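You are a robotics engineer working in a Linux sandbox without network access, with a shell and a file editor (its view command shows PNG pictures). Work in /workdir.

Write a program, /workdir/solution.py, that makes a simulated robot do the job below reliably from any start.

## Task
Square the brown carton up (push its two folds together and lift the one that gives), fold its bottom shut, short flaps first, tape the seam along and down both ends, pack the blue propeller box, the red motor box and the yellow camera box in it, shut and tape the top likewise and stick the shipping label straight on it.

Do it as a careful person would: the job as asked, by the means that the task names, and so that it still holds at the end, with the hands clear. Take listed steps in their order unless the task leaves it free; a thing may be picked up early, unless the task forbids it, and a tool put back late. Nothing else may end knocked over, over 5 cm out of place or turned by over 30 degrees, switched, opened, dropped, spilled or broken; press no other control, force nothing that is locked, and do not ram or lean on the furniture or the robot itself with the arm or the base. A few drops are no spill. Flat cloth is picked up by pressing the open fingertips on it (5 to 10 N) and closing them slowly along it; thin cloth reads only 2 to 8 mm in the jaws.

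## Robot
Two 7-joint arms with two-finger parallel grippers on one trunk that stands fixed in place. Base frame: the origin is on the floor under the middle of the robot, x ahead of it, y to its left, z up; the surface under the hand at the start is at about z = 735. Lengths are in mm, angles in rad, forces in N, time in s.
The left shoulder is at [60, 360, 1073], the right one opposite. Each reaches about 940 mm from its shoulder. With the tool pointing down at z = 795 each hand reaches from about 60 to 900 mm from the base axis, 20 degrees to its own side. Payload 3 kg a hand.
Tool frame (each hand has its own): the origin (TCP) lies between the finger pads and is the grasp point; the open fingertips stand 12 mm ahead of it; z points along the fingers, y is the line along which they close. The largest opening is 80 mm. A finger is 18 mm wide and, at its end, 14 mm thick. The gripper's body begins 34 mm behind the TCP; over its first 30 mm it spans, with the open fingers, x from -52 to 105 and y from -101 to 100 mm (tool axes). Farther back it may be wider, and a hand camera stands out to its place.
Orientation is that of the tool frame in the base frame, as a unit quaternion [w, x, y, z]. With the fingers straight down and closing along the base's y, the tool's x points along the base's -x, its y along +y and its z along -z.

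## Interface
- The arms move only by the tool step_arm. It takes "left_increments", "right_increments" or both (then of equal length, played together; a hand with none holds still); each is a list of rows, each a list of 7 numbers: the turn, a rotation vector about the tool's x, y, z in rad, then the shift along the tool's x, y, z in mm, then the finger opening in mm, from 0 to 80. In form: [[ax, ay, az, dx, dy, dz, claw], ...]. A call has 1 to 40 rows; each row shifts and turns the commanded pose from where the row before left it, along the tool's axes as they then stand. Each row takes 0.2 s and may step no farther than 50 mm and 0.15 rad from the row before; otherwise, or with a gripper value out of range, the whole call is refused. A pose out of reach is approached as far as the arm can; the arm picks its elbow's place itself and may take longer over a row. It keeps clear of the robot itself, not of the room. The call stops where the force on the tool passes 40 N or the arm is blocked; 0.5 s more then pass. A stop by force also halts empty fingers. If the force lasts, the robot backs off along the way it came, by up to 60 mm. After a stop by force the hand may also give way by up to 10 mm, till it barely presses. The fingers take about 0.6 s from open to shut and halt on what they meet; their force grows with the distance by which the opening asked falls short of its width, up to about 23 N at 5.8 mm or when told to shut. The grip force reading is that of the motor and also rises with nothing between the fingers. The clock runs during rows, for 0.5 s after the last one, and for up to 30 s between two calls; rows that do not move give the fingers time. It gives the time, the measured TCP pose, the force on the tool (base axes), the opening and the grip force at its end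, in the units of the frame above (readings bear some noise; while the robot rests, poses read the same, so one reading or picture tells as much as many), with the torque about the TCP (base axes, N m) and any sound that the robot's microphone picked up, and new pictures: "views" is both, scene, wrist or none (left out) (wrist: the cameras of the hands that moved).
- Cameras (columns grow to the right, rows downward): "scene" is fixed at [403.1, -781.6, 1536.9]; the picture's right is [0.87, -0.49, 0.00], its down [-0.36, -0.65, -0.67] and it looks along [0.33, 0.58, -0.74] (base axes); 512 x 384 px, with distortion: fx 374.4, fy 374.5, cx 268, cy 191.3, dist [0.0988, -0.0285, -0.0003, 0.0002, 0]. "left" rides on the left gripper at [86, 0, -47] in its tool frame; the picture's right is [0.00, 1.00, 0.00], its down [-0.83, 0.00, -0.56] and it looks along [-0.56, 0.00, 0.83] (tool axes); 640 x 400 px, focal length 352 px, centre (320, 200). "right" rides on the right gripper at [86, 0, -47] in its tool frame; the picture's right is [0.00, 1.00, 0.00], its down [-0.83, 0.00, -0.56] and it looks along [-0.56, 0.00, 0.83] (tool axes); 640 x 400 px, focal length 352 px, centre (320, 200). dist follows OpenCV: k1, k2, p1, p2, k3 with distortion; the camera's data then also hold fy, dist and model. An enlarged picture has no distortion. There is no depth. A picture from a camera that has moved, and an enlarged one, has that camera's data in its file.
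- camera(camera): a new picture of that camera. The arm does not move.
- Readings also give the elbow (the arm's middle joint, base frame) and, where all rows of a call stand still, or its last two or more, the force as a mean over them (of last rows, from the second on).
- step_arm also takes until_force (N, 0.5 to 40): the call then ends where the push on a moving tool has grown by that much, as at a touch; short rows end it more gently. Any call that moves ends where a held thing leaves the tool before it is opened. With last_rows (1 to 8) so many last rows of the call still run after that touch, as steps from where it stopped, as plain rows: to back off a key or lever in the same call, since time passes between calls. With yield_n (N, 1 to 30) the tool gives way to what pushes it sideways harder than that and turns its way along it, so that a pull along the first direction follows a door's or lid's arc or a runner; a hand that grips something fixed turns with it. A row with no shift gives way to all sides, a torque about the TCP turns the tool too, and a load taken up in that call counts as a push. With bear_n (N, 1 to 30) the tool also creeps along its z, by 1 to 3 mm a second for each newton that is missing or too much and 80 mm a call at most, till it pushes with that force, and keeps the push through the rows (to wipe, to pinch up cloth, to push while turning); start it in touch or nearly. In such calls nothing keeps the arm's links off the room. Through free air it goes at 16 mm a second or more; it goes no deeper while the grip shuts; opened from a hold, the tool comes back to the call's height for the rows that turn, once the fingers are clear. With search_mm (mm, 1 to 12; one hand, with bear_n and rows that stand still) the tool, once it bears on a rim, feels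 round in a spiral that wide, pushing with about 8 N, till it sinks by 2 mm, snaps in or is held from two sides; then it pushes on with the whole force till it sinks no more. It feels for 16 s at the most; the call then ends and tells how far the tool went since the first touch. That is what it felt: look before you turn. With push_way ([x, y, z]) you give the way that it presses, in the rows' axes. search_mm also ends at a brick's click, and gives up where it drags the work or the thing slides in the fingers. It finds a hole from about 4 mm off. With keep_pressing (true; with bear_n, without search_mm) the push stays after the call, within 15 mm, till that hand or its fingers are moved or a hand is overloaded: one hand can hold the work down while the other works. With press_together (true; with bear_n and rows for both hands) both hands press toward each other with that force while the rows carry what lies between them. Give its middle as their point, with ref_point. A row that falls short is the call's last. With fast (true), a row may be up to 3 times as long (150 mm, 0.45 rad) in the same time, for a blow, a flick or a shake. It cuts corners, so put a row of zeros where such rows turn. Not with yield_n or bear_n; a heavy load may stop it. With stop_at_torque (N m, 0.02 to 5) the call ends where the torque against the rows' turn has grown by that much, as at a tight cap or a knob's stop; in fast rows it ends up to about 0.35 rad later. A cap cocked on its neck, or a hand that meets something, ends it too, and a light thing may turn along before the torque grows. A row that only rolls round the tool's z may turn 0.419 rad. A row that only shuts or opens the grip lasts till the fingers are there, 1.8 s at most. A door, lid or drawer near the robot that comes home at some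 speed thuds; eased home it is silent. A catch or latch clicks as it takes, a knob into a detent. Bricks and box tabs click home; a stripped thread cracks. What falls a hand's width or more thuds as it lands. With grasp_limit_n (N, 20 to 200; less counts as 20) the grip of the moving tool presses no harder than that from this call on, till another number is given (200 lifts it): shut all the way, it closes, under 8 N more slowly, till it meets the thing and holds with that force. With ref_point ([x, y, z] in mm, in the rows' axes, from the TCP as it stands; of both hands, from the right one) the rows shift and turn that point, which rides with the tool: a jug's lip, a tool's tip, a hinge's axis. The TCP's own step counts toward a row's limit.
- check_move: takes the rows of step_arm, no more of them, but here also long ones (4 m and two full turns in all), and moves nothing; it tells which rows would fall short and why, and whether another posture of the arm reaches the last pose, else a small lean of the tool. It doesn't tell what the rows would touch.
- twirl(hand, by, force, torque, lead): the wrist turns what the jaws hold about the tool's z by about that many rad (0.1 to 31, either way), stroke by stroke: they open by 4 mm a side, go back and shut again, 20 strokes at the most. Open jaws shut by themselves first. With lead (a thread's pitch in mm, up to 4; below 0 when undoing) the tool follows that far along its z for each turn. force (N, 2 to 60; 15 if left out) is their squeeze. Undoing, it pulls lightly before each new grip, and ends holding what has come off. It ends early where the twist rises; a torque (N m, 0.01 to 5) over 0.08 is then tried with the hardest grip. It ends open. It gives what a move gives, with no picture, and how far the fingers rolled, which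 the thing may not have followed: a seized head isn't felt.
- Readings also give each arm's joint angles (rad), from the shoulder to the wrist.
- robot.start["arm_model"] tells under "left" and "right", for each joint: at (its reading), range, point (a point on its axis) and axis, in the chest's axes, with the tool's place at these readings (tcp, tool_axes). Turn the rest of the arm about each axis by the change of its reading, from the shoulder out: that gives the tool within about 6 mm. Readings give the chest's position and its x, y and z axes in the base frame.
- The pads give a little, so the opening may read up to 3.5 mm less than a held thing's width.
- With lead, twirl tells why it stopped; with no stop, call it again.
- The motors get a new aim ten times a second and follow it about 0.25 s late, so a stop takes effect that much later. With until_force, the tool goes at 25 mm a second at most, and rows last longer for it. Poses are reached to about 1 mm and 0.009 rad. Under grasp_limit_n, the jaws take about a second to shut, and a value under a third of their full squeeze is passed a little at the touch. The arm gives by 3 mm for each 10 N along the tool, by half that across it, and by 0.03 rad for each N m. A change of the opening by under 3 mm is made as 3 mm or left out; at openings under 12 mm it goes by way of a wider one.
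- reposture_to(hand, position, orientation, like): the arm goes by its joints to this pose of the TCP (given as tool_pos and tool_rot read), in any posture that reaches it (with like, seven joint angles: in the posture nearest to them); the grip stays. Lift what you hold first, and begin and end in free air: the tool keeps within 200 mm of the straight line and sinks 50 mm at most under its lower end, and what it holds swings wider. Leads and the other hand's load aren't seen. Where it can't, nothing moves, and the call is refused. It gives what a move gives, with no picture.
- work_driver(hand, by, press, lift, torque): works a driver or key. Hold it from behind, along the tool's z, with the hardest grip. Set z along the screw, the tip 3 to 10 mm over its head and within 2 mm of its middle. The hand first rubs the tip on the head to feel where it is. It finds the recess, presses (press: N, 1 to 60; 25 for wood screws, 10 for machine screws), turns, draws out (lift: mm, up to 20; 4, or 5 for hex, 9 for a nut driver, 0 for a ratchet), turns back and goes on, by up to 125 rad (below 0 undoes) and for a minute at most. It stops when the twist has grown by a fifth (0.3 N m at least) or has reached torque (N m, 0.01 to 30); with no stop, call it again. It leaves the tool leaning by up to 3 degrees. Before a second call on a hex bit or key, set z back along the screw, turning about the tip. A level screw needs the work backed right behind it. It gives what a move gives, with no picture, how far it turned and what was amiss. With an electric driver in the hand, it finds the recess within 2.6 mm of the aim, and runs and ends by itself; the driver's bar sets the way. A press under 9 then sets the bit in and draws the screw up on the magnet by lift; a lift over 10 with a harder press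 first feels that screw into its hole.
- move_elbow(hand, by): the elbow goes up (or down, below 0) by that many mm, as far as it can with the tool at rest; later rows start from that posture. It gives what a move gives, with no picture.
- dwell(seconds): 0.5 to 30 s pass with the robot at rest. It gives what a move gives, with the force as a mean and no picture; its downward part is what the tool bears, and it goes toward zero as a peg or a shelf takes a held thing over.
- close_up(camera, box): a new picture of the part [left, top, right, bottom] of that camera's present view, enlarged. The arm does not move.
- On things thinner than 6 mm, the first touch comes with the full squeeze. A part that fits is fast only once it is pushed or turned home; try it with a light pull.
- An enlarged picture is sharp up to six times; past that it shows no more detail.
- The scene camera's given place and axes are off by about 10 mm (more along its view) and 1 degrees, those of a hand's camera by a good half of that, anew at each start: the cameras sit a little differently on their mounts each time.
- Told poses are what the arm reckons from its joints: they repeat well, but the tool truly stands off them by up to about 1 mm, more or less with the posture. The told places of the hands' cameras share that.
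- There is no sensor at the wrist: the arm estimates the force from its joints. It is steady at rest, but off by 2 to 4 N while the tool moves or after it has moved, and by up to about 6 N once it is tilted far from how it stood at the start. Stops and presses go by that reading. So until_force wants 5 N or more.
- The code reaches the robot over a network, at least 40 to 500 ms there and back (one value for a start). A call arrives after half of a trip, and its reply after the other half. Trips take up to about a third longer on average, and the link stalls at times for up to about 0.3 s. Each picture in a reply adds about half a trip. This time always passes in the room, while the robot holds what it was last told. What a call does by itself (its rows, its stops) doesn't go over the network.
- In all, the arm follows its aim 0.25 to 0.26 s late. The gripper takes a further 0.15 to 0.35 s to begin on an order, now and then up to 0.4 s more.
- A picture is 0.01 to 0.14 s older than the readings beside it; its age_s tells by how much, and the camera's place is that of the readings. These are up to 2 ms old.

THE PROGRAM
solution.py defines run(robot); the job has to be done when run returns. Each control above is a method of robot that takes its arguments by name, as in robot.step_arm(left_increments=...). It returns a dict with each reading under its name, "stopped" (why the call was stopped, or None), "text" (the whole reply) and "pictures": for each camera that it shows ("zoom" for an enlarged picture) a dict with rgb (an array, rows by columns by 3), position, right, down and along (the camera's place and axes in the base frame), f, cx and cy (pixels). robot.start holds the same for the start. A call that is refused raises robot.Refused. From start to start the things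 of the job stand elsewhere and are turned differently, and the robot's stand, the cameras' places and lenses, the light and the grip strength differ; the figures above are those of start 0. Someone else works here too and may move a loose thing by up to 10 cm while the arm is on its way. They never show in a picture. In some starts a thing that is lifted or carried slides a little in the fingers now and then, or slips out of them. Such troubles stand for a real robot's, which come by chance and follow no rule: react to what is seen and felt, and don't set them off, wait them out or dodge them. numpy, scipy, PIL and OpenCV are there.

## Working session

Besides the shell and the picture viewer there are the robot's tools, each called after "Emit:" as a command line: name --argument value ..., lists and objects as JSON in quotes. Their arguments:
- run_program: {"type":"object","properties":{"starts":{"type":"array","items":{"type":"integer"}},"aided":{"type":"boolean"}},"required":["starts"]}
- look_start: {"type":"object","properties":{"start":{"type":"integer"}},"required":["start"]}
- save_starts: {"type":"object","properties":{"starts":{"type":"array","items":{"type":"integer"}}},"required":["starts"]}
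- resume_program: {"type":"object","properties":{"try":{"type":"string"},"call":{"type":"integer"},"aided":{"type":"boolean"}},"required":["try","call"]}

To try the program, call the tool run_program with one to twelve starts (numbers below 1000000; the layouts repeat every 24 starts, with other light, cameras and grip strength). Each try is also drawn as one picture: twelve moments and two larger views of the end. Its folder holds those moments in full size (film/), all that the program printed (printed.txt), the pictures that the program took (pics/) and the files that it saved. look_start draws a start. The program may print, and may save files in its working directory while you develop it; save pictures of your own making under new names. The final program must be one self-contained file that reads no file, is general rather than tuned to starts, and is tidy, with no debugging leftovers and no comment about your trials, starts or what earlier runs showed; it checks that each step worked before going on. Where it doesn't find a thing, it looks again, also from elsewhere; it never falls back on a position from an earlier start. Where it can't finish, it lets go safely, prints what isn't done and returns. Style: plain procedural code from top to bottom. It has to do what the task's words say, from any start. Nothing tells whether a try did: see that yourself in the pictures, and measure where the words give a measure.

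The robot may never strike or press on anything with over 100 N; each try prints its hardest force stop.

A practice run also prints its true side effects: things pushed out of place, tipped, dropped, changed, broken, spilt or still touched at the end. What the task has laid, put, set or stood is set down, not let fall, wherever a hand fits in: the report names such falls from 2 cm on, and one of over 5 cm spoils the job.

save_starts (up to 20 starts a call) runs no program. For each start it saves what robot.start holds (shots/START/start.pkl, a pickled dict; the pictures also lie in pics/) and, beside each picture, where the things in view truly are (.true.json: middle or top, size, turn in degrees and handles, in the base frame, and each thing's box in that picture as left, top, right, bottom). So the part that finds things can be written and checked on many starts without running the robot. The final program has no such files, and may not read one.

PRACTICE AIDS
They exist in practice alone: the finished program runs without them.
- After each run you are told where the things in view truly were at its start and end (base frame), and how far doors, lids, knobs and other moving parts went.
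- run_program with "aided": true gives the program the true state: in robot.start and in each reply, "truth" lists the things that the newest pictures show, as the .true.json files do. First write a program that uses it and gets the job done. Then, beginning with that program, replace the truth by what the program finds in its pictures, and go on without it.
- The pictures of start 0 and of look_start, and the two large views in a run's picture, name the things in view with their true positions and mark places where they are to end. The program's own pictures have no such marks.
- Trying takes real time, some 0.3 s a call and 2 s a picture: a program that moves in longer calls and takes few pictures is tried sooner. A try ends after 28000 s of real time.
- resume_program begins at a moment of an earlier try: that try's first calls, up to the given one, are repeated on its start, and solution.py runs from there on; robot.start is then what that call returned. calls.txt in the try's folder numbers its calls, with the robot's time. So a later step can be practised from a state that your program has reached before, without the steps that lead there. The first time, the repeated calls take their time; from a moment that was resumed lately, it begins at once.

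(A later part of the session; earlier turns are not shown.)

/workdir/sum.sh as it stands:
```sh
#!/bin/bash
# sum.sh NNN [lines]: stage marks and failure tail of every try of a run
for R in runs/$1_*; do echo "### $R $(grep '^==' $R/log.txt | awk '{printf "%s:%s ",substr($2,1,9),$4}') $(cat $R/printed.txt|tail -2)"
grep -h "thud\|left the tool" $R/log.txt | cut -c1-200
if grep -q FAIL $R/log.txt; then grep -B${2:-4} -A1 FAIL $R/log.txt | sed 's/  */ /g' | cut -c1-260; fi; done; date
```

Emit:
run_program --starts '[6,8,9,10,13,14,16,17,20,21,22,23]' --aided true

```text
start 6: the program ran to its end; ended at 169 s after 75 calls; force stops 1, the hardest at 42 N; side effects: none; picture: runs/087_start6/film.png
truly, at the start (base frame, mm): brown carton middle [662.0, -179.0, 737.0], turned -77.0 degrees; blue propeller box middle [734.0, 244.0, 750.0], turned 18.0 degrees; brown carton inside top [619.0, -189.0, 823.0], turned -77.0 degrees; red motor box middle [624.0, 128.0, 752.0], turned 19.0 degrees; yellow camera box middle [570.0, 34.0, 752.0], turned 71.0 degrees; shipping label middle [797.0, 54.0, 810.0], turned -66.0 degrees; brown carton back bottom flap middle [609.0, -365.0, 747.0], turned to 0.0 degrees (shut 90.0, open 0.0); brown carton right bottom flap middle [620.0, -399.0, 740.0], turned to -0.0 degrees (shut 90.0, open 0.0); brown carton back wall middle [700.0, -344.0, 747.0], turned to 178.0 degrees (shut 90.0, open 0.0); brown carton right wall middle [708.0, -379.0, 740.0], turned to 2.0 degrees (shut 90.0, open 0.0); brown carton front bottom flap middle [571.0, -200.0, 737.0], turned to 0.0 degrees (shut 90.0, open 0.0); brown carton left bottom flap middle [567.0, -165.0, 744.0], turned to 0.0 degrees (shut 90.0, open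 0.0); brown carton left wall middle [654.0, -145.0, 744.0], turned to 2.0 degrees (shut 90.0, open 0.0); brown carton back top flap middle [792.0, -324.0, 747.0], turned to 0.0 degrees (shut 90.0, open 0.0); brown carton right top flap middle [796.0, -359.0, 740.0], turned to -0.0 degrees (shut 90.0, open 0.0); red tape gun middle [703.0, -563.0, 764.0], turned 7.0 degrees
truly, at the end (base frame, mm): brown carton middle [600.0, -135.0, 737.0], turned -88.0 degrees; blue propeller box middle [734.0, 244.0, 750.0], turned 18.0 degrees; brown carton inside top [556.0, -137.0, 824.0], turned -88.0 degrees; red motor box middle [576.0, 271.0, 752.0], turned -90.0 degrees; yellow camera box middle [680.0, 329.0, 752.0], turned -180.0 degrees; shipping label middle [797.0, 54.0, 810.0], turned -66.0 degrees; brown carton left wall middle [600.0, -100.0, 744.0], turned to 2.0 degrees (shut 90.0, open 0.0); brown carton left top flap middle [689.0, -98.0, 743.0], turned to 0.2 degrees (shut 90.0, open 0.0); brown carton left bottom flap middle [510.0, -103.0, 743.0], turned to 0.3 degrees (shut 90.0, open 0.0); brown carton front top flap middle [694.0, -133.0, 737.0], turned to 0.1 degrees (shut 90.0, open 0.0); brown carton front bottom flap middle [507.0, -138.0, 737.0], turned to -0.0 degrees (shut 90.0, open 0.0); brown carton back wall middle [605.0, -305.0, 747.0], turned to 178.0 degrees (shut 90.0, open 0.0); brown carton back top flap middle [699.0, -303.0, 746.0], turned to 0.4 degrees (shut 90.0, open 0.0); brown carton back bottom flap middle [511.0, -308.0, 746.0], turned to 0.5 degrees (shut 90.0, open 0.0); brown carton right wall middle [606.0, -341.0, 740.0], turned to 2.0 degrees (shut 90.0, open 0.0); brown carton right top flap middle [696.0, -338.0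, 740.0], turned to -0.1 degrees (shut 90.0, open 0.0)
truly, parts that move: brown carton back bottom flap turns from 90 (shut) to 0 (open) degrees: 0 at the start, 0 to 0.5 on the way, 0.5 at the end; brown carton right bottom flap turns from 90 (shut) to 0 (open) degrees: -0 at the start, -0.2 to -0 on the way, -0.2 at the end; brown carton back wall turns from 90 (shut) to 0 (open) degrees: 178 at the start, 177.9 to 178 on the way, 178 at the end; brown carton right wall turns from 90 (shut) to 0 (open) degrees: 2 at the start, 2 to 2.1 on the way, 2 at the end; brown carton front bottom flap turns from 90 (shut) to 0 (open) degrees: 0 at the start, 0 to 0.1 on the way, -0 at the end; brown carton left bottom flap turns from 90 (shut) to 0 (open) degrees: 0 at the start, 0 to 0.3 on the way, 0.3 at the end; brown carton left wall turns from 90 (shut) to 0 (open) degrees: 2 at the start, 2 to 2.1 on the way, 2 at the end; brown carton back top flap turns from 90 (shut) to 0 (open) degrees: 0 at the start, 0 to 0.5 on the way, 0.4 at the end

start 8: the program ran to its end; ended at 714 s after 305 calls; force stops 0; side effects: order carton back top is still touched; order carton front top is still touched; picture: runs/087_start8/film.png
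truly, at the start (base frame, mm): brown carton middle [705.0, -70.0, 737.0], turned -90.0 degrees; blue propeller box middle [747.0, 333.0, 750.0], turned 92.0 degrees; brown carton inside top [660.0, -70.0, 823.0], turned -90.0 degrees; red motor box middle [651.0, 280.0, 752.0], turned -178.0 degrees; yellow camera box middle [554.0, 326.0, 752.0], turned -17.0 degrees; shipping label middle [805.0, 185.0, 810.0], turned -90.0 degrees; brown carton back bottom flap middle [611.0, -240.0, 747.0], turned to 0.0 degrees (shut 90.0, open 0.0); brown carton back wall middle [705.0, -240.0, 747.0], turned to 178.0 degrees (shut 90.0, open 0.0); brown carton front bottom flap middle [611.0, -70.0, 737.0], turned to 0.0 degrees (shut 90.0, open 0.0); brown carton left bottom flap middle [615.0, -35.0, 744.0], turned to 0.0 degrees (shut 90.0, open 0.0); brown carton left wall middle [705.0, -35.0, 744.0], turned to 2.0 degrees (shut 90.0, open 0.0); brown carton back top flap middle [799.0, -240.0, 747.0], turned to 0.0 degrees (shut 90.0, open 0.0); brown carton front top flap middle [799.0, -70.0, 737.0], turned to 0.0 degrees (shut 90.0, open 0.0); brown carton left top flap middle [795.0, -35.0, 744.0], turned to 0.0 degrees (shut 90.0, open 0.0); red tape gun middle [719.0, -488.0, 764.0], turned 5.0 degrees
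truly, at the end (base frame, mm): brown carton middle [662.0, -222.0, 787.0], turned -164.0 degrees; blue propeller box middle [634.0, -138.0, 753.0], turned -75.0 degrees; red motor box middle [625.0, -101.0, 786.0], turned -74.0 degrees; yellow camera box middle [646.0, -172.0, 786.0], turned 105.0 degrees; shipping label middle [805.0, 185.0, 810.0], turned -90.0 degrees; brown carton right top flap middle [559.0, -159.0, 833.0], turned to 91.9 degrees (shut 90.0, open 0.0); brown carton right wall middle [518.0, -172.0, 787.0], turned to 87.7 degrees (shut 90.0, open 0.0); brown carton back top flap middle [621.0, -99.0, 838.0], turned to 90.3 degrees (shut 90.0, open 0.0); brown carton front top flap middle [650.0, -181.0, 838.0], turned to 90.3 degrees (shut 90.0, open 0.0); brown carton right bottom flap middle [559.0, -159.0, 740.0], turned to 89.8 degrees (shut 90.0, open 0.0); brown carton back wall middle [609.0, -57.0, 787.0], turned to 92.3 degrees (shut 90.0, open 0.0); brown carton back bottom flap middle [621.0, -99.0, 737.0], turned to 90.0 degrees (shut 90.0, open 0.0); brown carton front bottom flap middle [650.0, -181.0, 737.0], turned to 90.0 degrees (shut 90.0, open 0.0); brown carton left top flap middle [712.0, -120.0, 831.0], turned to 94.0 degrees (shut 90.0, open 0.0); brown carton left bottom flap middle [712.0, -120.0, 740.0], turned to 89.8 degrees (shut 90.0, open 0.0); brown carton left wall middle [753.0, -107.0, 787.0], turned to 87.7 degrees (shut 90.0, open 0.0)
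truly, parts that move: brown carton back bottom flap turns from 90 (shut) to 0 (open) degrees: 0 at the start, -2.8 to 90.3 on the way, 90 at the end; brown carton back wall turns from 90 (shut) to 0 (open) degrees: 178 at the start, 87.8 to 178 on the way, 92.3 at the end; brown carton front bottom flap turns from 90 (shut) to 0 (open) degrees: 0 at the start, 0 to 90.3 on the way, 90 at the end; brown carton left bottom flap turns from 90 (shut) to 0 (open) degrees: 0 at the start, 0 to 165.5 on the way, 89.8 at the end; brown carton left wall turns from 90 (shut) to 0 (open) degrees: 2 at the start, 2 to 92.3 on the way, 87.7 at the end; brown carton back top flap turns from 90 (shut) to 0 (open) degrees: 0 at the start, -95.8 to 90.4 on the way, 90.3 at the end; brown carton front top flap turns from 90 (shut) to 0 (open) degrees: 0 at the start, -96 to 90.4 on the way, 90.3 at the end; brown carton left top flap turns from 90 (shut) to 0 (open) degrees: 0 at the start, 0 to 162.2 on the way, 94 at the end

start 9: the program ran to its end; ended at 1007 s after 375 calls; force stops 1, the hardest at 40 N; side effects: order label is still touched; picture: runs/087_start9/film.png
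truly, at the start (base frame, mm): brown carton middle [673.0, -100.0, 737.0], turned -67.0 degrees; blue propeller box middle [635.0, 159.0, 750.0], turned -178.0 degrees; brown carton inside top [632.0, -117.0, 823.0], turned -67.0 degrees; red motor box middle [725.0, 86.0, 752.0], turned -168.0 degrees; yellow camera box middle [760.0, 256.0, 752.0], turned -148.0 degrees; shipping label middle [831.0, 68.0, 810.0], turned -101.0 degrees; brown carton back bottom flap middle [652.0, -293.0, 747.0], turned to 0.0 degrees (shut 90.0, open 0.0); brown carton front bottom flap middle [587.0, -136.0, 737.0], turned to 0.0 degrees (shut 90.0, open 0.0); brown carton left bottom flap middle [577.0, -102.0, 744.0], turned to 0.0 degrees (shut 90.0, open 0.0); brown carton back wall middle [739.0, -256.0, 747.0], turned to 178.0 degrees (shut 90.0, open 0.0); brown carton left wall middle [659.0, -67.0, 744.0], turned to 2.0 degrees (shut 90.0, open 0.0); brown carton back top flap middle [825.0, -220.0, 747.0], turned to 0.0 degrees (shut 90.0, open 0.0); brown carton front top flap middle [760.0, -63.0, 737.0], turned to 0.0 degrees (shut 90.0, open 0.0); brown carton left top flap middle [742.0, -33.0, 744.0], turned to 0.0 degrees (shut 90.0, open 0.0); label feeder middle [857.0, 63.0, 772.0], turned -101.0 degrees
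truly, at the end (base frame, mm): brown carton middle [658.0, -220.0, 787.0], turned -165.0 degrees; shipping label middle [836.0, 67.0, 822.0], turned -101.0 degrees; label feeder middle [857.0, 63.0, 772.0], turned -101.0 degrees; brown carton left wall middle [750.0, -105.0, 787.0], turned to 87.7 degrees (shut 90.0, open 0.0); brown carton left top flap middle [709.0, -118.0, 831.0], turned to 94.3 degrees (shut 90.0, open 0.0); brown carton back wall middle [607.0, -54.0, 787.0], turned to 92.3 degrees (shut 90.0, open 0.0); brown carton back top flap middle [618.0, -96.0, 838.0], turned to 90.3 degrees (shut 90.0, open 0.0); brown carton front top flap middle [647.0, -179.0, 838.0], turned to 90.3 degrees (shut 90.0, open 0.0); brown carton right top flap middle [556.0, -156.0, 832.0], turned to 92.4 degrees (shut 90.0, open 0.0); brown carton right wall middle [515.0, -169.0, 787.0], turned to 87.7 degrees (shut 90.0, open 0.0); leaflet middle [1087.0, -206.0, 868.0], turned -88.0 degrees
truly, parts that move: brown carton back bottom flap turns from 90 (shut) to 0 (open) degrees: 0 at the start, -2.7 to 90.3 on the way, 90 at the end; brown carton front bottom flap turns from 90 (shut) to 0 (open) degrees: 0 at the start, 0 to 90.3 on the way, 90 at the end; brown carton left bottom flap turns from 90 (shut) to 0 (open) degrees: 0 at the start, 0 to 171.3 on the way, 89.7 at the end; brown carton back wall turns from 90 (shut) to 0 (open) degrees: 178 at the start, 88.7 to 178 on the way, 92.3 at the end; brown carton left wall turns from 90 (shut) to 0 (open) degrees: 2 at the start, 2 to 91.3 on the way, 87.7 at the end; brown carton back top flap turns from 90 (shut) to 0 (open) degrees: 0 at the start, -95.6 to 90.4 on the way, 90.3 at the end; brown carton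 front top flap turns from 90 (shut) to 0 (open) degrees: 0 at the start, -97.1 to 90.4 on the way, 90.3 at the end; brown carton left top flap turns from 90 (shut) to 0 (open) degrees: 0 at the start, 0 to 162.4 on the way, 94.3 at the end

start 10: the program ran to its end; ended at 170 s after 64 calls; force stops 0; side effects: order carton back is still touched; picture: runs/087_start10/film.png
truly, at the start (base frame, mm): brown carton middle [644.0, -124.0, 737.0], turned -97.0 degrees; blue propeller box middle [600.0, 280.0, 750.0], turned -41.0 degrees; brown carton inside top [600.0, -119.0, 823.0], turned -97.0 degrees; red motor box middle [602.0, 73.0, 752.0], turned 123.0 degrees; yellow camera box middle [514.0, 61.0, 752.0], turned -106.0 degrees; shipping label middle [790.0, 82.0, 810.0], turned -96.0 degrees; brown carton back bottom flap middle [531.0, -282.0, 747.0], turned to 0.0 degrees (shut 90.0, open 0.0); brown carton back wall middle [624.0, -293.0, 747.0], turned to 178.0 degrees (shut 90.0, open 0.0); brown carton back top flap middle [718.0, -304.0, 747.0], turned to 0.0 degrees (shut 90.0, open 0.0); brown carton front bottom flap middle [551.0, -113.0, 737.0], turned to 0.0 degrees (shut 90.0, open 0.0); brown carton left bottom flap middle [559.0, -79.0, 744.0], turned to 0.0 degrees (shut 90.0, open 0.0); brown carton left wall middle [648.0, -89.0, 744.0], turned to 2.0 degrees (shut 90.0, open 0.0); brown carton front top flap middle [737.0, -135.0, 737.0], turned to 0.0 degrees (shut 90.0, open 0.0); red tape gun middle [738.0, -514.0, 764.0], turned 6.0 degrees; brown carton left top flap middle [737.0, -100.0, 744.0], turned to 0.0 degrees (shut 90.0, open 0.0); label feeder middle [816.0, 79.0, 772.0], turned -96.0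 degrees
truly, at the end (base frame, mm): brown carton middle [546.0, -121.0, 737.0], turned -90.0 degrees; blue propeller box middle [600.0, 280.0, 750.0], turned -41.0 degrees; brown carton inside top [502.0, -121.0, 823.0], turned -90.0 degrees; red motor box middle [750.0, 270.0, 752.0], turned 90.0 degrees; yellow camera box middle [660.0, 374.0, 752.0], turned 0.0 degrees; shipping label middle [790.0, 82.0, 810.0], turned -96.0 degrees; brown carton back wall middle [546.0, -123.0, 910.0], turned to 90.7 degrees (shut 90.0, open 0.0); brown carton back bottom flap middle [453.0, -122.0, 910.0], turned to 0.0 degrees (shut 90.0, open 0.0); brown carton back top flap middle [640.0, -123.0, 910.0], turned to 0.0 degrees (shut 90.0, open 0.0); brown carton right wall middle [546.0, -244.0, 824.0], turned to 89.3 degrees (shut 90.0, open 0.0); brown carton right bottom flap middle [456.0, -243.0, 823.0], turned to 0.0 degrees (shut 90.0, open 0.0); brown carton left wall middle [547.0, 0.0, 824.0], turned to 89.3 degrees (shut 90.0, open 0.0); brown carton left bottom flap middle [457.0, 0.0, 824.0], turned to 0.0 degrees (shut 90.0, open 0.0); brown carton left top flap middle [637.0, 0.0, 824.0], turned to 0.0 degrees (shut 90.0, open 0.0); brown carton front bottom flap middle [452.0, -121.0, 737.0], turned to 0.1 degrees (shut 90.0, open 0.0); brown carton front top flap middle [640.0, -121.0, 737.0], turned to 0.1 degrees (shut 90.0, open 0.0)
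truly, parts that move: brown carton back bottom flap turns from 90 (shut) to 0 (open) degrees: 0 at the start, 0 to 0 on the way, 0 at the end; brown carton back wall turns from 90 (shut) to 0 (open) degrees: 178 at the start, 87.5 to 178 on the way, 90.7 at the end; brown carton back top flap turns from 90 (shut) to 0 (open) degrees: 0 at the start, 0 to 0 on the way, 0 at the end; brown carton front bottom flap turns from 90 (shut) to 0 (open) degrees: 0 at the start, 0 to 0.1 on the way, 0.1 at the end; brown carton left bottom flap turns from 90 (shut) to 0 (open) degrees: 0 at the start, 0 to 0 on the way, 0 at the end; brown carton left wall turns from 90 (shut) to 0 (open) degrees: 2 at the start, 2 to 92.5 on the way, 89.3 at the end; brown carton front top flap turns from 90 (shut) to 0 (open) degrees: 0 at the start, 0 to 0.1 on the way, 0.1 at the end; brown carton left top flap turns from 90 (shut) to 0 (open) degrees: 0 at the start, 0 to 0 on the way, 0 at the end

start 13: the program ran to its end; ended at 980 s after 396 calls; force stops 0; side effects: order label is still touched; picture: runs/087_start13/film.png
truly, at the start (base frame, mm): brown carton middle [655.0, -108.0, 737.0], turned -82.0 degrees; blue propeller box middle [729.0, 350.0, 750.0], turned 99.0 degrees; brown carton inside top [611.0, -114.0, 823.0], turned -82.0 degrees; red motor box middle [688.0, 127.0, 752.0], turned -167.0 degrees; yellow camera box middle [629.0, 311.0, 752.0], turned 160.0 degrees; shipping label middle [839.0, 268.0, 810.0], turned -115.0 degrees; brown carton front bottom flap middle [562.0, -120.0, 737.0], turned to 0.0 degrees (shut 90.0, open 0.0); brown carton left bottom flap middle [561.0, -85.0, 744.0], turned to 0.0 degrees (shut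 90.0, open 0.0); brown carton back bottom flap middle [584.0, -289.0, 747.0], turned to 0.0 degrees (shut 90.0, open 0.0); brown carton left wall middle [650.0, -73.0, 744.0], turned to 2.0 degrees (shut 90.0, open 0.0); brown carton back wall middle [677.0, -277.0, 747.0], turned to 178.0 degrees (shut 90.0, open 0.0); brown carton left top flap middle [740.0, -62.0, 744.0], turned to 0.0 degrees (shut 90.0, open 0.0); brown carton front top flap middle [748.0, -96.0, 737.0], turned to 0.0 degrees (shut 90.0, open 0.0); brown carton back top flap middle [770.0, -264.0, 747.0], turned to 0.0 degrees (shut 90.0, open 0.0); label feeder middle [863.0, 257.0, 772.0], turned -115.0 degrees
truly, at the end (base frame, mm): brown carton middle [703.0, -164.0, 787.0], turned -178.0 degrees; shipping label middle [793.0, 290.0, 976.0], turned -114.0 degrees; label feeder middle [862.0, 258.0, 772.0], turned -115.0 degrees; brown carton back wall middle [689.0, 9.0, 787.0], turned to 92.3 degrees (shut 90.0, open 0.0); brown carton back top flap middle [691.0, -34.0, 838.0], turned to 90.3 degrees (shut 90.0, open 0.0); brown carton left top flap middle [775.0, -76.0, 834.0], turned to 90.8 degrees (shut 90.0, open 0.0); brown carton back bottom flap middle [691.0, -34.0, 737.0], turned to 90.0 degrees (shut 90.0, open 0.0); brown carton left wall middle [818.0, -73.0, 787.0], turned to 87.7 degrees (shut 90.0, open 0.0)
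truly, parts that move: brown carton front bottom flap turns from 90 (shut) to 0 (open) degrees: 0 at the start, 0 to 90.3 on the way, 90 at the end; brown carton left bottom flap turns from 90 (shut) to 0 (open) degrees: 0 at the start, 0 to 172 on the way, 89.7 at the end; brown carton back bottom flap turns from 90 (shut) to 0 (open) degrees: 0 at the start, -2.7 to 90.3 on the way, 90 at the end; brown carton left wall turns from 90 (shut) to 0 (open) degrees: 2 at the start, 2 to 93.3 on the way, 87.7 at the end; brown carton back wall turns from 90 (shut) to 0 (open) degrees: 178 at the start, 86.7 to 178 on the way, 92.3 at the end; brown carton left top flap turns from 90 (shut) to 0 (open) degrees: 0 at the start, 0 to 164.9 on the way, 90.8 at the end; brown carton front top flap turns from 90 (shut) to 0 (open) degrees: 0 at the start, -97.7 to 90.3 on the way, 90.3 at the end; brown carton back top flap turns from 90 (shut) to 0 (open) degrees: 0 at the start, -95.7 to 90.4 on the way, 90.3 at the end

start 14: the program ran to its end; ended at 978 s after 395 calls; force stops 0; side effects: none; picture: runs/087_start14/film.png
truly, at the start (base frame, mm): brown carton middle [670.0, -109.0, 737.0], turned -82.0 degrees; blue propeller box middle [717.0, 350.0, 750.0], turned -14.0 degrees; brown carton inside top [626.0, -115.0, 823.0], turned -82.0 degrees; red motor box middle [773.0, 227.0, 752.0], turned -104.0 degrees; yellow camera box middle [685.0, 93.0, 752.0], turned 79.0 degrees; shipping label middle [869.0, 242.0, 810.0], turned -99.0 degrees; brown carton back bottom flap middle [599.0, -290.0, 747.0], turned to 0.0 degrees (shut 90.0, open 0.0); brown carton back wall middle [692.0, -278.0, 747.0], turned to 178.0 degrees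 (shut 90.0, open 0.0); brown carton front bottom flap middle [577.0, -122.0, 737.0], turned to 0.0 degrees (shut 90.0, open 0.0); brown carton left bottom flap middle [576.0, -86.0, 744.0], turned to 0.0 degrees (shut 90.0, open 0.0); brown carton left wall middle [665.0, -75.0, 744.0], turned to 2.0 degrees (shut 90.0, open 0.0); brown carton back top flap middle [785.0, -266.0, 747.0], turned to 0.0 degrees (shut 90.0, open 0.0); brown carton front top flap middle [763.0, -97.0, 737.0], turned to 0.0 degrees (shut 90.0, open 0.0); brown carton left top flap middle [755.0, -63.0, 744.0], turned to 0.0 degrees (shut 90.0, open 0.0); red tape gun middle [816.0, -506.0, 764.0], turned 9.0 degrees
truly, at the end (base frame, mm): brown carton middle [698.0, -169.0, 787.0], turned -178.0 degrees; shipping label middle [704.0, -39.0, 840.0], turned -88.0 degrees
truly, parts that move: brown carton back bottom flap turns from 90 (shut) to 0 (open) degrees: 0 at the start, -2.8 to 90.3 on the way, 90 at the end; brown carton back wall turns from 90 (shut) to 0 (open) degrees: 178 at the start, 87.7 to 178 on the way, 92.3 at the end; brown carton front bottom flap turns from 90 (shut) to 0 (open) degrees: 0 at the start, 0 to 90.3 on the way, 90 at the end; brown carton left bottom flap turns from 90 (shut) to 0 (open) degrees: 0 at the start, 0 to 170.5 on the way, 89.7 at the end; brown carton left wall turns from 90 (shut) to 0 (open) degrees: 2 at the start, 2 to 92.3 on the way, 87.7 at the end; brown carton back top flap turns from 90 (shut) to 0 (open) degrees: 0 at the start, -94.9 to 90.4 on the way, 90.2 at the end; brown carton front top flap turns from 90 (shut) to 0 (open) degrees: 0 at the start, -97.1 to 90.4 on the way, 90.3 at the end; brown carton left top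 flap turns from 90 (shut) to 0 (open) degrees: 0 at the start, 0 to 162.8 on the way, 91.6 at the end

start 16: the program ran to its end; ended at 955 s after 358 calls; force stops 0; side effects: none; picture: runs/087_start16/film.png
truly, at the start (base frame, mm): brown carton middle [706.0, -152.0, 737.0], turned -94.0 degrees; blue propeller box middle [648.0, 326.0, 750.0], turned -60.0 degrees; brown carton inside top [661.0, -149.0, 823.0], turned -94.0 degrees; red motor box middle [661.0, 101.0, 752.0], turned -20.0 degrees; yellow camera box middle [586.0, 23.0, 752.0], turned 173.0 degrees; shipping label middle [834.0, 176.0, 810.0], turned -93.0 degrees; brown carton back bottom flap middle [600.0, -314.0, 747.0], turned to 0.0 degrees (shut 90.0, open 0.0); brown carton front bottom flap middle [612.0, -145.0, 737.0], turned to 0.0 degrees (shut 90.0, open 0.0); brown carton right bottom flap middle [601.0, -350.0, 740.0], turned to -0.0 degrees (shut 90.0, open 0.0); brown carton left bottom flap middle [619.0, -110.0, 744.0], turned to 0.0 degrees (shut 90.0, open 0.0); brown carton back wall middle [693.0, -321.0, 747.0], turned to 178.0 degrees (shut 90.0, open 0.0); brown carton right wall middle [691.0, -356.0, 740.0], turned to 2.0 degrees (shut 90.0, open 0.0); brown carton left wall middle [708.0, -117.0, 744.0], turned to 2.0 degrees (shut 90.0, open 0.0); brown carton back top flap middle [787.0, -328.0, 747.0], turned to 0.0 degrees (shut 90.0, open 0.0); label feeder middle [860.0, 175.0, 772.0], turned -93.0 degrees; brown carton right top flap middle [780.0, -363.0, 740.0], turned to -0.0 degrees (shut 90.0, open 0.0)
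truly, at the end (base frame, mm): brown carton middle [660.0, -212.0, 787.0], turned -166.0 degrees; shipping label middle [623.0, -85.0, 840.0], turned -76.0 degrees; red tape gun middle [769.0, -536.0, 764.0], turned -15.0 degrees
truly, parts that move: brown carton back bottom flap turns from 90 (shut) to 0 (open) degrees: 0 at the start, -2.8 to 90.3 on the way, 90 at the end; brown carton front bottom flap turns from 90 (shut) to 0 (open) degrees: 0 at the start, 0 to 90.3 on the way, 90 at the end; brown carton right bottom flap turns from 90 (shut) to 0 (open) degrees: -0 at the start, -0 to 172 on the way, 89.7 at the end; brown carton left bottom flap turns from 90 (shut) to 0 (open) degrees: 0 at the start, 0 to 166.8 on the way, 89.7 at the end; brown carton back wall turns from 90 (shut) to 0 (open) degrees: 178 at the start, 85.3 to 178 on the way, 92.3 at the end; brown carton right wall turns from 90 (shut) to 0 (open) degrees: 2 at the start, 2 to 94.8 on the way, 87.7 at the end; brown carton left wall turns from 90 (shut) to 0 (open) degrees: 2 at the start, 2 to 94.8 on the way, 87.7 at the end; brown carton back top flap turns from 90 (shut) to 0 (open) degrees: 0 at the start, -95.6 to 90.4 on the way, 90.2 at the end

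start 17: the program ran to its end; ended at 944 s after 368 calls; force stops 0; side effects: none; picture: runs/087_start17/film.png
truly, at the start (base frame, mm): brown carton middle [748.0, -165.0, 737.0], turned -95.0 degrees; blue propeller box middle [729.0, 311.0, 750.0], turned 167.0 degrees; brown carton inside top [704.0, -161.0, 823.0], turned -95.0 degrees; red motor box middle [659.0, 141.0, 752.0], turned 101.0 degrees; yellow camera box middle [725.0, 28.0, 752.0], turned 15.0 degrees; shipping label middle [857.0, 89.0, 810.0], turned -90.0 degrees; brown carton back bottom flap middle [639.0, -326.0, 747.0], turned to 0.0 degrees (shut 90.0, open 0.0); brown carton right bottom flap middle [640.0, -361.0, 740.0], turned to -0.0 degrees (shut 90.0, open 0.0); brown carton front bottom flap middle [655.0, -157.0, 737.0], turned to 0.0 degrees (shut 90.0, open 0.0); brown carton left bottom flap middle [662.0, -122.0, 744.0], turned to 0.0 degrees (shut 90.0, open 0.0); brown carton back wall middle [733.0, -335.0, 747.0], turned to 178.0 degrees (shut 90.0, open 0.0); brown carton right wall middle [729.0, -370.0, 740.0], turned to 2.0 degrees (shut 90.0, open 0.0)
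truly, at the end (base frame, mm): brown carton middle [689.0, -213.0, 787.0], turned -172.0 degrees; shipping label middle [670.0, -82.0, 840.0], turned -82.0 degrees
truly, parts that move: brown carton back bottom flap turns from 90 (shut) to 0 (open) degrees: 0 at the start, -2.8 to 90.3 on the way, 90 at the end; brown carton right bottom flap turns from 90 (shut) to 0 (open) degrees: -0 at the start, -0 to 168.3 on the way, 89.7 at the end; brown carton front bottom flap turns from 90 (shut) to 0 (open) degrees: 0 at the start, 0 to 90.3 on the way, 90 at the end; brown carton left bottom flap turns from 90 (shut) to 0 (open) degrees: 0 at the start, 0 to 172 on the way, 89.7 at the end; brown carton back wall turns from 90 (shut) to 0 (open) degrees: 178 at the start, 88.2 to 178 on the way, 92.3 at the end; brown carton right wall turns from 90 (shut) to 0 (open) degrees: 2 at the start, 2 to 91.8 on the way, 87.7 at the end; brown carton back top flap turns from 90 (shut) to 0 (open) degrees: 0 at the start, -95.4 to 90.4 on the way, 90.2 at the end; brown carton right top flap turns from 90 (shut) to 0 (open) degrees: -0 at the start, -0 to 162.8 on the way, 93.2 at the end

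start 20: the program ran to its end; ended at 872 s after 349 calls; force stops 0; side effects: none; picture: runs/087_start20/film.png
truly, at the start (base frame, mm): brown carton middle [589.0, -142.0, 737.0], turned -81.0 degrees; blue propeller box middle [582.0, 205.0, 750.0], turned 156.0 degrees; brown carton inside top [545.0, -149.0, 823.0], turned -81.0 degrees; red motor box middle [574.0, 67.0, 752.0], turned 17.0 degrees; yellow camera box middle [587.0, 319.0, 752.0], turned 66.0 degrees; shipping label middle [814.0, 70.0, 810.0], turned -107.0 degrees; brown carton back wall middle [614.0, -310.0, 747.0], turned to 178.0 degrees (shut 90.0, open 0.0); brown carton back top flap middle [707.0, -296.0, 747.0], turned to 0.0 degrees (shut 90.0, open 0.0); brown carton back bottom flap middle [521.0, -324.0, 747.0], turned to 0.0 degrees (shut 90.0, open 0.0); brown carton left wall middle [583.0, -107.0, 744.0], turned to 2.0 degrees (shut 90.0, open 0.0); brown carton front top flap middle [681.0, -128.0, 737.0], turned to 0.0 degrees (shut 90.0, open 0.0); brown carton right bottom flap middle [530.0, -358.0, 740.0], turned to -0.0 degrees (shut 90.0, open 0.0); brown carton left top flap middle [672.0, -94.0, 744.0], turned to 0.0 degrees (shut 90.0, open 0.0); brown carton front bottom flap middle [496.0, -156.0, 737.0], turned to 0.0 degrees (shut 90.0, open 0.0); brown carton left bottom flap middle [494.0, -121.0, 744.0], turned to 0.0 degrees (shut 90.0, open 0.0); label feeder middle [839.0, 62.0, 772.0], turned -107.0 degrees
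truly, at the end (base frame, mm): brown carton middle [633.0, -194.0, 787.0], turned -158.0 degrees; shipping label middle [593.0, -67.0, 840.0], turned -69.0 degrees; red tape gun middle [711.0, -520.0, 764.0], turned -12.0 degrees
truly, parts that move: brown carton back wall turns from 90 (shut) to 0 (open) degrees: 178 at the start, 88.2 to 178 on the way, 92.3 at the end; brown carton back top flap turns from 90 (shut) to 0 (open) degrees: 0 at the start, -96 to 90.4 on the way, 90.2 at the end; brown carton back bottom flap turns from 90 (shut) to 0 (open) degrees: 0 at the start, -2.8 to 90.3 on the way, 90 at the end; brown carton left wall turns from 90 (shut) to 0 (open) degrees: 2 at the start, 2 to 91.8 on the way, 87.7 at the end; brown carton front top flap turns from 90 (shut) to 0 (open) degrees: 0 at the start, -96.2 to 90.4 on the way, 90.2 at the end; brown carton right bottom flap turns from 90 (shut) to 0 (open) degrees: -0 at the start, -0 to 168.9 on the way, 89.7 at the end; brown carton left top flap turns from 90 (shut) to 0 (open) degrees: 0 at the start, 0 to 161.3 on the way, 91.1 at the end; brown carton front bottom flap turns from 90 (shut) to 0 (open) degrees: 0 at the start, 0 to 90.3 on the way, 90 at the end

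start 21: the program ran to its end; ended at 52 s after 23 calls; force stops 0; side effects: none; picture: runs/087_start21/film.png
truly, at the start (base frame, mm): brown carton middle [655.0, -220.0, 737.0], turned -90.0 degrees; blue propeller box middle [566.0, 212.0, 750.0], turned -164.0 degrees; brown carton inside top [610.0, -220.0, 823.0], turned -90.0 degrees; red motor box middle [514.0, 53.0, 752.0], turned -21.0 degrees; yellow camera box middle [568.0, -56.0, 752.0], turned 165.0 degrees; shipping label middle [755.0, 35.0, 810.0], turned -90.0 degrees; brown carton front bottom flap middle [561.0, -220.0, 737.0], turned to 0.0 degrees (shut 90.0, open 0.0); brown carton back bottom flap middle [561.0, -390.0, 747.0], turned to 0.0 degrees (shut 90.0, open 0.0); brown carton left bottom flap middle [565.0, -185.0, 744.0], turned to 0.0 degrees (shut 90.0, open 0.0); brown carton back wall middle [655.0, -390.0, 747.0], turned to 178.0 degrees (shut 90.0, open 0.0); brown carton left wall middle [655.0, -185.0, 744.0], turned to 2.0 degrees (shut 90.0, open 0.0); brown carton right bottom flap middle [565.0, -425.0, 740.0], turned to -0.0 degrees (shut 90.0, open 0.0); brown carton front top flap middle [749.0, -220.0, 737.0], turned to 0.0 degrees (shut 90.0, open 0.0); brown carton left top flap middle [745.0, -185.0, 744.0], turned to 0.0 degrees (shut 90.0, open 0.0); brown carton back top flap middle [749.0, -390.0, 747.0], turned to 0.0 degrees (shut 90.0, open 0.0); label feeder middle [781.0, 35.0, 772.0], turned -90.0 degrees
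truly, at the end (base frame, mm): blue propeller box middle [566.0, 212.0, 750.0], turned -164.0 degrees; brown carton inside top [610.0, -220.0, 823.0], turned -90.0 degrees; red motor box middle [514.0, 53.0, 752.0], turned -21.0 degrees; yellow camera box middle [568.0, -56.0, 752.0], turned 165.0 degrees; shipping label middle [755.0, 35.0, 810.0], turned -90.0 degrees; label feeder middle [781.0, 35.0, 772.0], turned -90.0 degrees; brown carton left wall middle [655.0, -185.0, 744.0], turned to 2.0 degrees (shut 90.0, open 0.0); brown carton left bottom flap middle [565.0, -185.0, 744.0], turned to 0.0 degrees (shut 90.0, open 0.0); brown carton left top flap middle [745.0, -185.0, 744.0], turned to 0.0 degrees (shut 90.0, open 0.0); brown carton back bottom flap middle [561.0, -390.0, 747.0], turned to 0.0 degrees (shut 90.0, open 0.0); brown carton front bottom flap middle [561.0, -220.0, 737.0], turned to 0.0 degrees (shut 90.0, open 0.0); brown carton right bottom flap middle [565.0, -425.0, 740.0], turned to -0.0 degrees (shut 90.0, open 0.0); brown carton back wall middle [655.0, -390.0, 747.0], turned to 178.0 degrees (shut 90.0, open 0.0); brown carton front top flap middle [749.0, -220.0, 737.0], turned to 0.0 degrees (shut 90.0, open 0.0)
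truly, parts that move: brown carton front bottom flap turns from 90 (shut) to 0 (open) degrees: 0 at the start, 0 to 0 on the way, 0 at the end; brown carton back bottom flap turns from 90 (shut) to 0 (open) degrees: 0 at the start, 0 to 0 on the way, 0 at the end; brown carton left bottom flap turns from 90 (shut) to 0 (open) degrees: 0 at the start, 0 to 0 on the way, 0 at the end; brown carton back wall turns from 90 (shut) to 0 (open) degrees: 178 at the start, 178 to 178 on the way, 178 at the end; brown carton left wall turns from 90 (shut) to 0 (open) degrees: 2 at the start, 2 to 2 on the way, 2 at the end; brown carton right bottom flap turns from 90 (shut) to 0 (open) degrees: -0 at the start, -0 to -0 on the way, -0 at the end; brown carton front top flap turns from 90 (shut) to 0 (open) degrees: 0 at the start, 0 to 0 on the way, 0 at the end; brown carton left top flap turns from 90 (shut) to 0 (open) degrees: 0 at the start, 0 to 0 on the way, 0 at the end

start 22: the program ran to its end; ended at 968 s after 382 calls; force stops 0; side effects: none; picture: runs/087_start22/film.png
truly, at the start (base frame, mm): brown carton middle [705.0, -220.0, 737.0], turned -90.0 degrees; blue propeller box middle [623.0, 155.0, 750.0], turned 154.0 degrees; brown carton inside top [660.0, -220.0, 823.0], turned -90.0 degrees; red motor box middle [572.0, -21.0, 752.0], turned 67.0 degrees; yellow camera box middle [694.0, -42.0, 752.0], turned 152.0 degrees; shipping label middle [805.0, 35.0, 810.0], turned -90.0 degrees; brown carton back bottom flap middle [611.0, -390.0, 747.0], turned to 0.0 degrees (shut 90.0, open 0.0); brown carton front bottom flap middle [611.0, -220.0, 737.0], turned to 0.0 degrees (shut 90.0, open 0.0); brown carton left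 bottom flap middle [615.0, -185.0, 744.0], turned to 0.0 degrees (shut 90.0, open 0.0); brown carton back wall middle [705.0, -390.0, 747.0], turned to 178.0 degrees (shut 90.0, open 0.0); label feeder middle [831.0, 35.0, 772.0], turned -90.0 degrees; brown carton left wall middle [705.0, -185.0, 744.0], turned to 2.0 degrees (shut 90.0, open 0.0); brown carton back top flap middle [799.0, -390.0, 747.0], turned to 0.0 degrees (shut 90.0, open 0.0)
truly, at the end (base frame, mm): brown carton middle [655.0, -248.0, 787.0], turned -164.0 degrees; shipping label middle [615.0, -121.0, 840.0], turned -74.0 degrees; red tape gun middle [719.0, -637.0, 764.0], turned 5.0 degrees; brown carton front top flap middle [644.0, -206.0, 838.0], turned to 90.3 degrees (shut 90.0, open 0.0); brown carton right top flap middle [553.0, -185.0, 832.0], turned to 93.3 degrees (shut 90.0, open 0.0); brown carton right wall middle [511.0, -198.0, 787.0], turned to 87.7 degrees (shut 90.0, open 0.0)
truly, parts that move: brown carton back bottom flap turns from 90 (shut) to 0 (open) degrees: 0 at the start, -2.8 to 90.3 on the way, 90 at the end; brown carton front bottom flap turns from 90 (shut) to 0 (open) degrees: 0 at the start, 0 to 90.3 on the way, 90 at the end; brown carton left bottom flap turns from 90 (shut) to 0 (open) degrees: 0 at the start, 0 to 167.1 on the way, 89.8 at the end; brown carton back wall turns from 90 (shut) to 0 (open) degrees: 178 at the start, 86.7 to 178 on the way, 92.3 at the end; brown carton left wall turns from 90 (shut) to 0 (open) degrees: 2 at the start, 2 to 93.3 on the way, 87.7 at the end; brown carton back top flap turns from 90 (shut) to 0 (open) degrees: 0 at the start, -96.7 to 90.4 on the way, 90.2 at the end; brown carton front top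 flap turns from 90 (shut) to 0 (open) degrees: 0 at the start, -96 to 90.3 on the way, 90.3 at the end; brown carton left top flap turns from 90 (shut) to 0 (open) degrees: 0 at the start, 0 to 163 on the way, 92.1 at the end

start 23: the program ran to its end; ended at 940 s after 355 calls; force stops 0; side effects: none; picture: runs/087_start23/film.png
truly, at the start (base frame, mm): brown carton middle [618.0, -203.0, 737.0], turned -72.0 degrees; blue propeller box middle [586.0, 126.0, 750.0], turned -121.0 degrees; brown carton inside top [576.0, -217.0, 823.0], turned -72.0 degrees; red motor box middle [646.0, 248.0, 752.0], turned -165.0 degrees; yellow camera box middle [632.0, -15.0, 752.0], turned -123.0 degrees; shipping label middle [824.0, 45.0, 810.0], turned -87.0 degrees; brown carton front bottom flap middle [529.0, -232.0, 737.0], turned to 0.0 degrees (shut 90.0, open 0.0); brown carton back bottom flap middle [580.0, -394.0, 747.0], turned to 0.0 degrees (shut 90.0, open 0.0); brown carton left bottom flap middle [522.0, -197.0, 744.0], turned to 0.0 degrees (shut 90.0, open 0.0); brown carton back wall middle [670.0, -365.0, 747.0], turned to 178.0 degrees (shut 90.0, open 0.0); brown carton left wall middle [608.0, -170.0, 744.0], turned to 2.0 degrees (shut 90.0, open 0.0); brown carton front top flap middle [708.0, -175.0, 737.0], turned to 0.0 degrees (shut 90.0, open 0.0); brown carton left top flap middle [693.0, -143.0, 744.0], turned to 0.0 degrees (shut 90.0, open 0.0); brown carton back top flap middle [759.0, -337.0, 747.0], turned to 0.0 degrees (shut 90.0, open 0.0); label feeder middle [850.0, 46.0, 772.0], turned -87.0 degrees
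truly, at the end (base frame, mm): brown carton middle [658.0, -237.0, 787.0], turned -168.0 degrees; shipping label middle [627.0, -108.0, 840.0], turned -77.0 degrees; red tape gun middle [710.0, -632.0, 764.0], turned -22.0 degrees; brown carton front top flap middle [649.0, -195.0, 838.0], turned to 90.3 degrees (shut 90.0, open 0.0)
truly, parts that move: brown carton front bottom flap turns from 90 (shut) to 0 (open) degrees: 0 at the start, 0 to 90.3 on the way, 90 at the end; brown carton back bottom flap turns from 90 (shut) to 0 (open) degrees: 0 at the start, -2.8 to 90.3 on the way, 90 at the end; brown carton left bottom flap turns from 90 (shut) to 0 (open) degrees: 0 at the start, 0 to 172 on the way, 89.7 at the end; brown carton back wall turns from 90 (shut) to 0 (open) degrees: 178 at the start, 88.3 to 178 on the way, 92.3 at the end; brown carton left wall turns from 90 (shut) to 0 (open) degrees: 2 at the start, 2 to 91.7 on the way, 87.7 at the end; brown carton front top flap turns from 90 (shut) to 0 (open) degrees: 0 at the start, -96.2 to 90.3 on the way, 90.3 at the end; brown carton left top flap turns from 90 (shut) to 0 (open) degrees: 0 at the start, 0 to 163.5 on the way, 92.2 at the end; brown carton back top flap turns from 90 (shut) to 0 (open) degrees: 0 at the start, -96.4 to 90.4 on the way, 90.2 at the end
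```

```bash
cd /workdir; ./sum.sh 087 7 | sed 's/survey:.*\(stick_lab\|hands_cle\)/..\1/'; grep -h "confirm" runs/087_*/log.txt | sort | uniq -c
```

```text
### runs/087_start10 survey:10 clear_the:36 square_ca:60  
#56 l(327,-78,1034) e(0,0,1) F(-1,1,0) g79 
#58 r(546,-139,924) e(1,2,13) F(-3,0,25) g80 
 T (546,-121,737,-90,0) lW=90
 carton est [ 547.1 -119.8 -0.6] q0.54 true front ([546.0, -121.0, 737.0], -90.0) back [546.0, -122.0, 910.0]
== square_carton call 60 t=164
#61 l(390,131,941) e(0,1,1) F(0,1,1) g0 
#62 l(390,130,941) e(0,0,1) F(1,1,1) g0 
FAIL Refused('it found no way there; nothing moved') [('fold_bottom', 1561), ('crease_bottom_short_flaps', 1049), ('reposture', 206), ('call', 1634), ('call', 67), ('_answer', 53)]
 q [ 0.29 -0.23 0.34 2.69 0.12 0.67 -0.27] [ 0.82 0.18 -0.39 2.27 0.1 0.7 0.36]
### runs/087_start13 survey:10 clear_the:36 square_ca:63 fold_bott:95 tape_bott:146 open_top:177 pack_boxe:295 fold_top:329 tape_top:380  
#226 l(652,70,986) e(0,168,21) F(1,1,-1) g0 stopped in row 10 (left hand): the held thing left the tool; the commanded pose is now the heard: thud
#252 l(656,-10,985) e(2,90,20) F(0,0,-2) g5 stopped in row 15 (left hand): the held thing left the tool; the commanded pose is now the heard: thud
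#309 l(542,-57,813) e(0,1,0) F(0,1,1) g15 r(753,-157,813) e(0,-1,0) F(1,-1,-1) g13 stopped in row 3 (right hand): the held thing left the tool; the commanded pose is now the 
#388 l(704,269,1021) e(0,0,-1) F(0,-1,-1) g40 
#389 l(705,330,1018) e(1,61,-4) F(0,2,0) g40 
#390 l(762,303,828) e(0,-1,0) F(0,1,0) g40 
#391 l(793,288,827) e(-2,-1,-1) F(1,1,0) g40 
#392 l(796,287,834) e(1,-2,6) F(1,-2,9) g0 
#393 l(759,304,932) e(-1,0,0) F(0,0,0) g0 
#394 l(759,304,1021) e(-1,0,1) F(0,0,-1) g0 j6!0.13 
FAIL Refused('it found no way there; nothing moved') [('stick_label', 1538), ('lay_label', 1504), ('reposture', 206), ('call', 1634), ('call', 67), ('_answer', 53)]
 q [-0.21 0.55 0.08 1.59 -2.06 -0.45 0.12] [-1.88 1.05 1.93 2.16 -0.94 1.55 0.38]
### runs/087_start14 ..hands_cle:395  
### runs/087_start16 ..hands_cle:358  
### runs/087_start17 ..hands_cle:368  
#309 r(794,-552,866) e(-1,0,82) F(-1,-2,2) g0 stopped in row 15 (right hand): the held thing left the tool; the commanded pose is now th heard: thud
### runs/087_start20 ..hands_cle:349  
### runs/087_start21  
#10 r(563,-251,1054) e(0,-1,1) F(-2,0,0) g80 
#12 r(584,-182,1054) e(-1,-1,1) F(-1,0,0) g80 
#14 r(585,-320,1055) e(0,-1,2) F(-1,0,-2) g80 
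#15 r(585,-319,1053) e(0,0,0) F(-2,1,0) g80 
#17 r(501,-251,1163) e(0,-1,0) F(-1,0,0) g80 
#19 r(534,-146,1163) e(0,0,0) F(-2,0,-2) g80 
#21 r(534,-355,1163) e(0,-1,0) F(-3,0,0) g80 
FAIL Trouble('the carton was not found') [('survey', 689), ('first', 686), ('seek', 665)]
 q [ 0.56 0.28 -0.14 1.89 0.04 0.97 1.19] [ 0.44 -0.3 -0.39 2.13 -0.11 1.29 -0.5 ]
### runs/087_start22 ..hands_cle:382  
#278 l(517,-69,813) e(0,0,0) F(2,1,0) g14 r(729,-168,813) e(1,-1,0) F(0,-3,0) g15 stopped in row 3 (left hand): the held thing left the tool; the commanded pose is now the  
### runs/087_start23 ..hands_cle:355  
#245 l(524,-70,813) e(0,0,0) F(-2,2,2) g14 r(735,-168,813) e(0,0,0) F(1,-1,0) g14 stopped in row 3 (left hand): the held thing left the tool; the commanded pose is now the  
### runs/087_start6 survey:10 clear_the:38  
#64 r(601,-146,915) e(1,-2,3) F(0,1,-1) g80 
#65 l(364,98,1031) e(1,2,-1) F(-1,1,0) g80 
#66 l(363,96,1032) e(-1,0,0) F(0,1,0) g80 
#67 l(382,-88,1032) e(-2,5,0) F(-2,1,-2) g80 
#69 l(400,-62,1032) e(0,0,0) F(0,0,-1) g80 
#71 l(400,-62,1046) e(81,8,-57) F(1,1,0) g80 
#73 l(400,-62,1046) e(57,-40,-57) F(1,1,0) g80 
FAIL Trouble('the squared carton was not found') [('square_carton', 1556), ('true_up', 1021), ('seek', 665)]
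 q [ 0.64 -0.1 0.27 2.33 -0.08 0.66 0.35] [ 0.82 0.34 -0.46 2.09 0.22 0.75 0.21]
### runs/087_start8 survey:10 clear_the:12 square_ca:39 fold_bott:73 tape_bott:124 open_top:160 pack_boxe:217 fold_top:250  
#268 r(723,-265,1069) e(-69,-168,93) F(0,0,-1) g0 stopped in row 26 (right hand): the held thing left the tool; the commanded pose is now th heard: thud
#292 r(508,-275,1074) e(-1,-1,0) F(1,-1,-1) g80 
#294 r(509,-273,1073) e(-34,-108,0) F(0,-1,-1) g80 
#296 r(542,-382,1072) e(-1,0,-1) F(0,1,-1) g80 
#298 r(563,-550,1104) e(1,0,-1) F(-1,1,-1) g80 
#299 r(562,-550,1106) e(0,0,0) F(0,1,-2) g80 
#301 r(636,-479,1105) e(-1,0,0) F(-1,-1,1) g80 
#303 r(606,-644,1106) e(-1,0,0) F(1,1,0) g80 
FAIL Trouble('the tape gun was not found') [('tape_top', 1588), ('tape', 1294), ('take_gun', 1177), ('look_for_gun', 1172), ('seek', 665)]
 q [ 0.78 0.79 0.04 1.47 -0.04 0.88 1.1 ] [-0.18 0.19 -0.33 1.74 0.06 1.22 0.26]
### runs/087_start9 survey:10 clear_the:22 square_ca:48 fold_bott:80 tape_bott:160 open_top:196 pack_boxe:254 fold_top:284 tape_top:361  
#18 l(636,284,808) e(0,-1,1) F(-5,0,1) g35 stopped in row 19 (left hand): the held thing left the tool; the commanded pose is now the 
#98 r(756,-525,989) e(-31,-422,-67) F(0,-3,0) g0 stopped in row 10 (right hand): the held thing left the tool; the commanded pose is now th heard: thud
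#264 l(522,-72,814) e(0,-1,1) F(-2,0,3) g15 r(735,-167,813) e(0,-1,0) F(2,-2,2) g15 stopped in row 3 (left hand): the held thing left the tool; the commanded pose is now the  
#302 r(768,-554,950) e(-24,-448,-27) F(2,-3,0) g0 stopped in row 7 (right hand): the held thing left the tool; the commanded pose is now the heard: thud
#368 r(519,-519,1089) e(-1,1,-1) F(2,-2,2) g80 
#369 r(521,-520,1090) e(1,0,0) F(1,-2,1) g80 
#370 l(696,69,1023) e(-1,0,1) F(0,-2,2) g40 
#371 l(686,95,1019) e(-11,26,-4) F(0,-3,2) g40 
#372 l(748,82,828) e(0,-1,0) F(-1,-2,2) g40 
#373 l(783,76,828) e(-1,-1,0) F(-1,-3,0) g40 
#374 l(784,76,833) e(0,-1,5) F(1,-4,7) g0 stopped in row 2 (left hand): the force on the tool passed its limit at 40 N (the readings 
FAIL Blocked('a hand ran into something') [('stick_label', 1537), ('take_label', 1493), ('grip', 162), ('go', 157), ('move', 151)]
 q [ 0.04 0.94 0.34 1.46 -2.12 0.26 0.39] [-1.96 0.88 1.92 2.17 -0.82 1.43 0.29]
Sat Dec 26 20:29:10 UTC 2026
      7    confirm True 0.90
     12    confirm True 0.91
      1    confirm True 0.92
      1    confirm True 0.93
```

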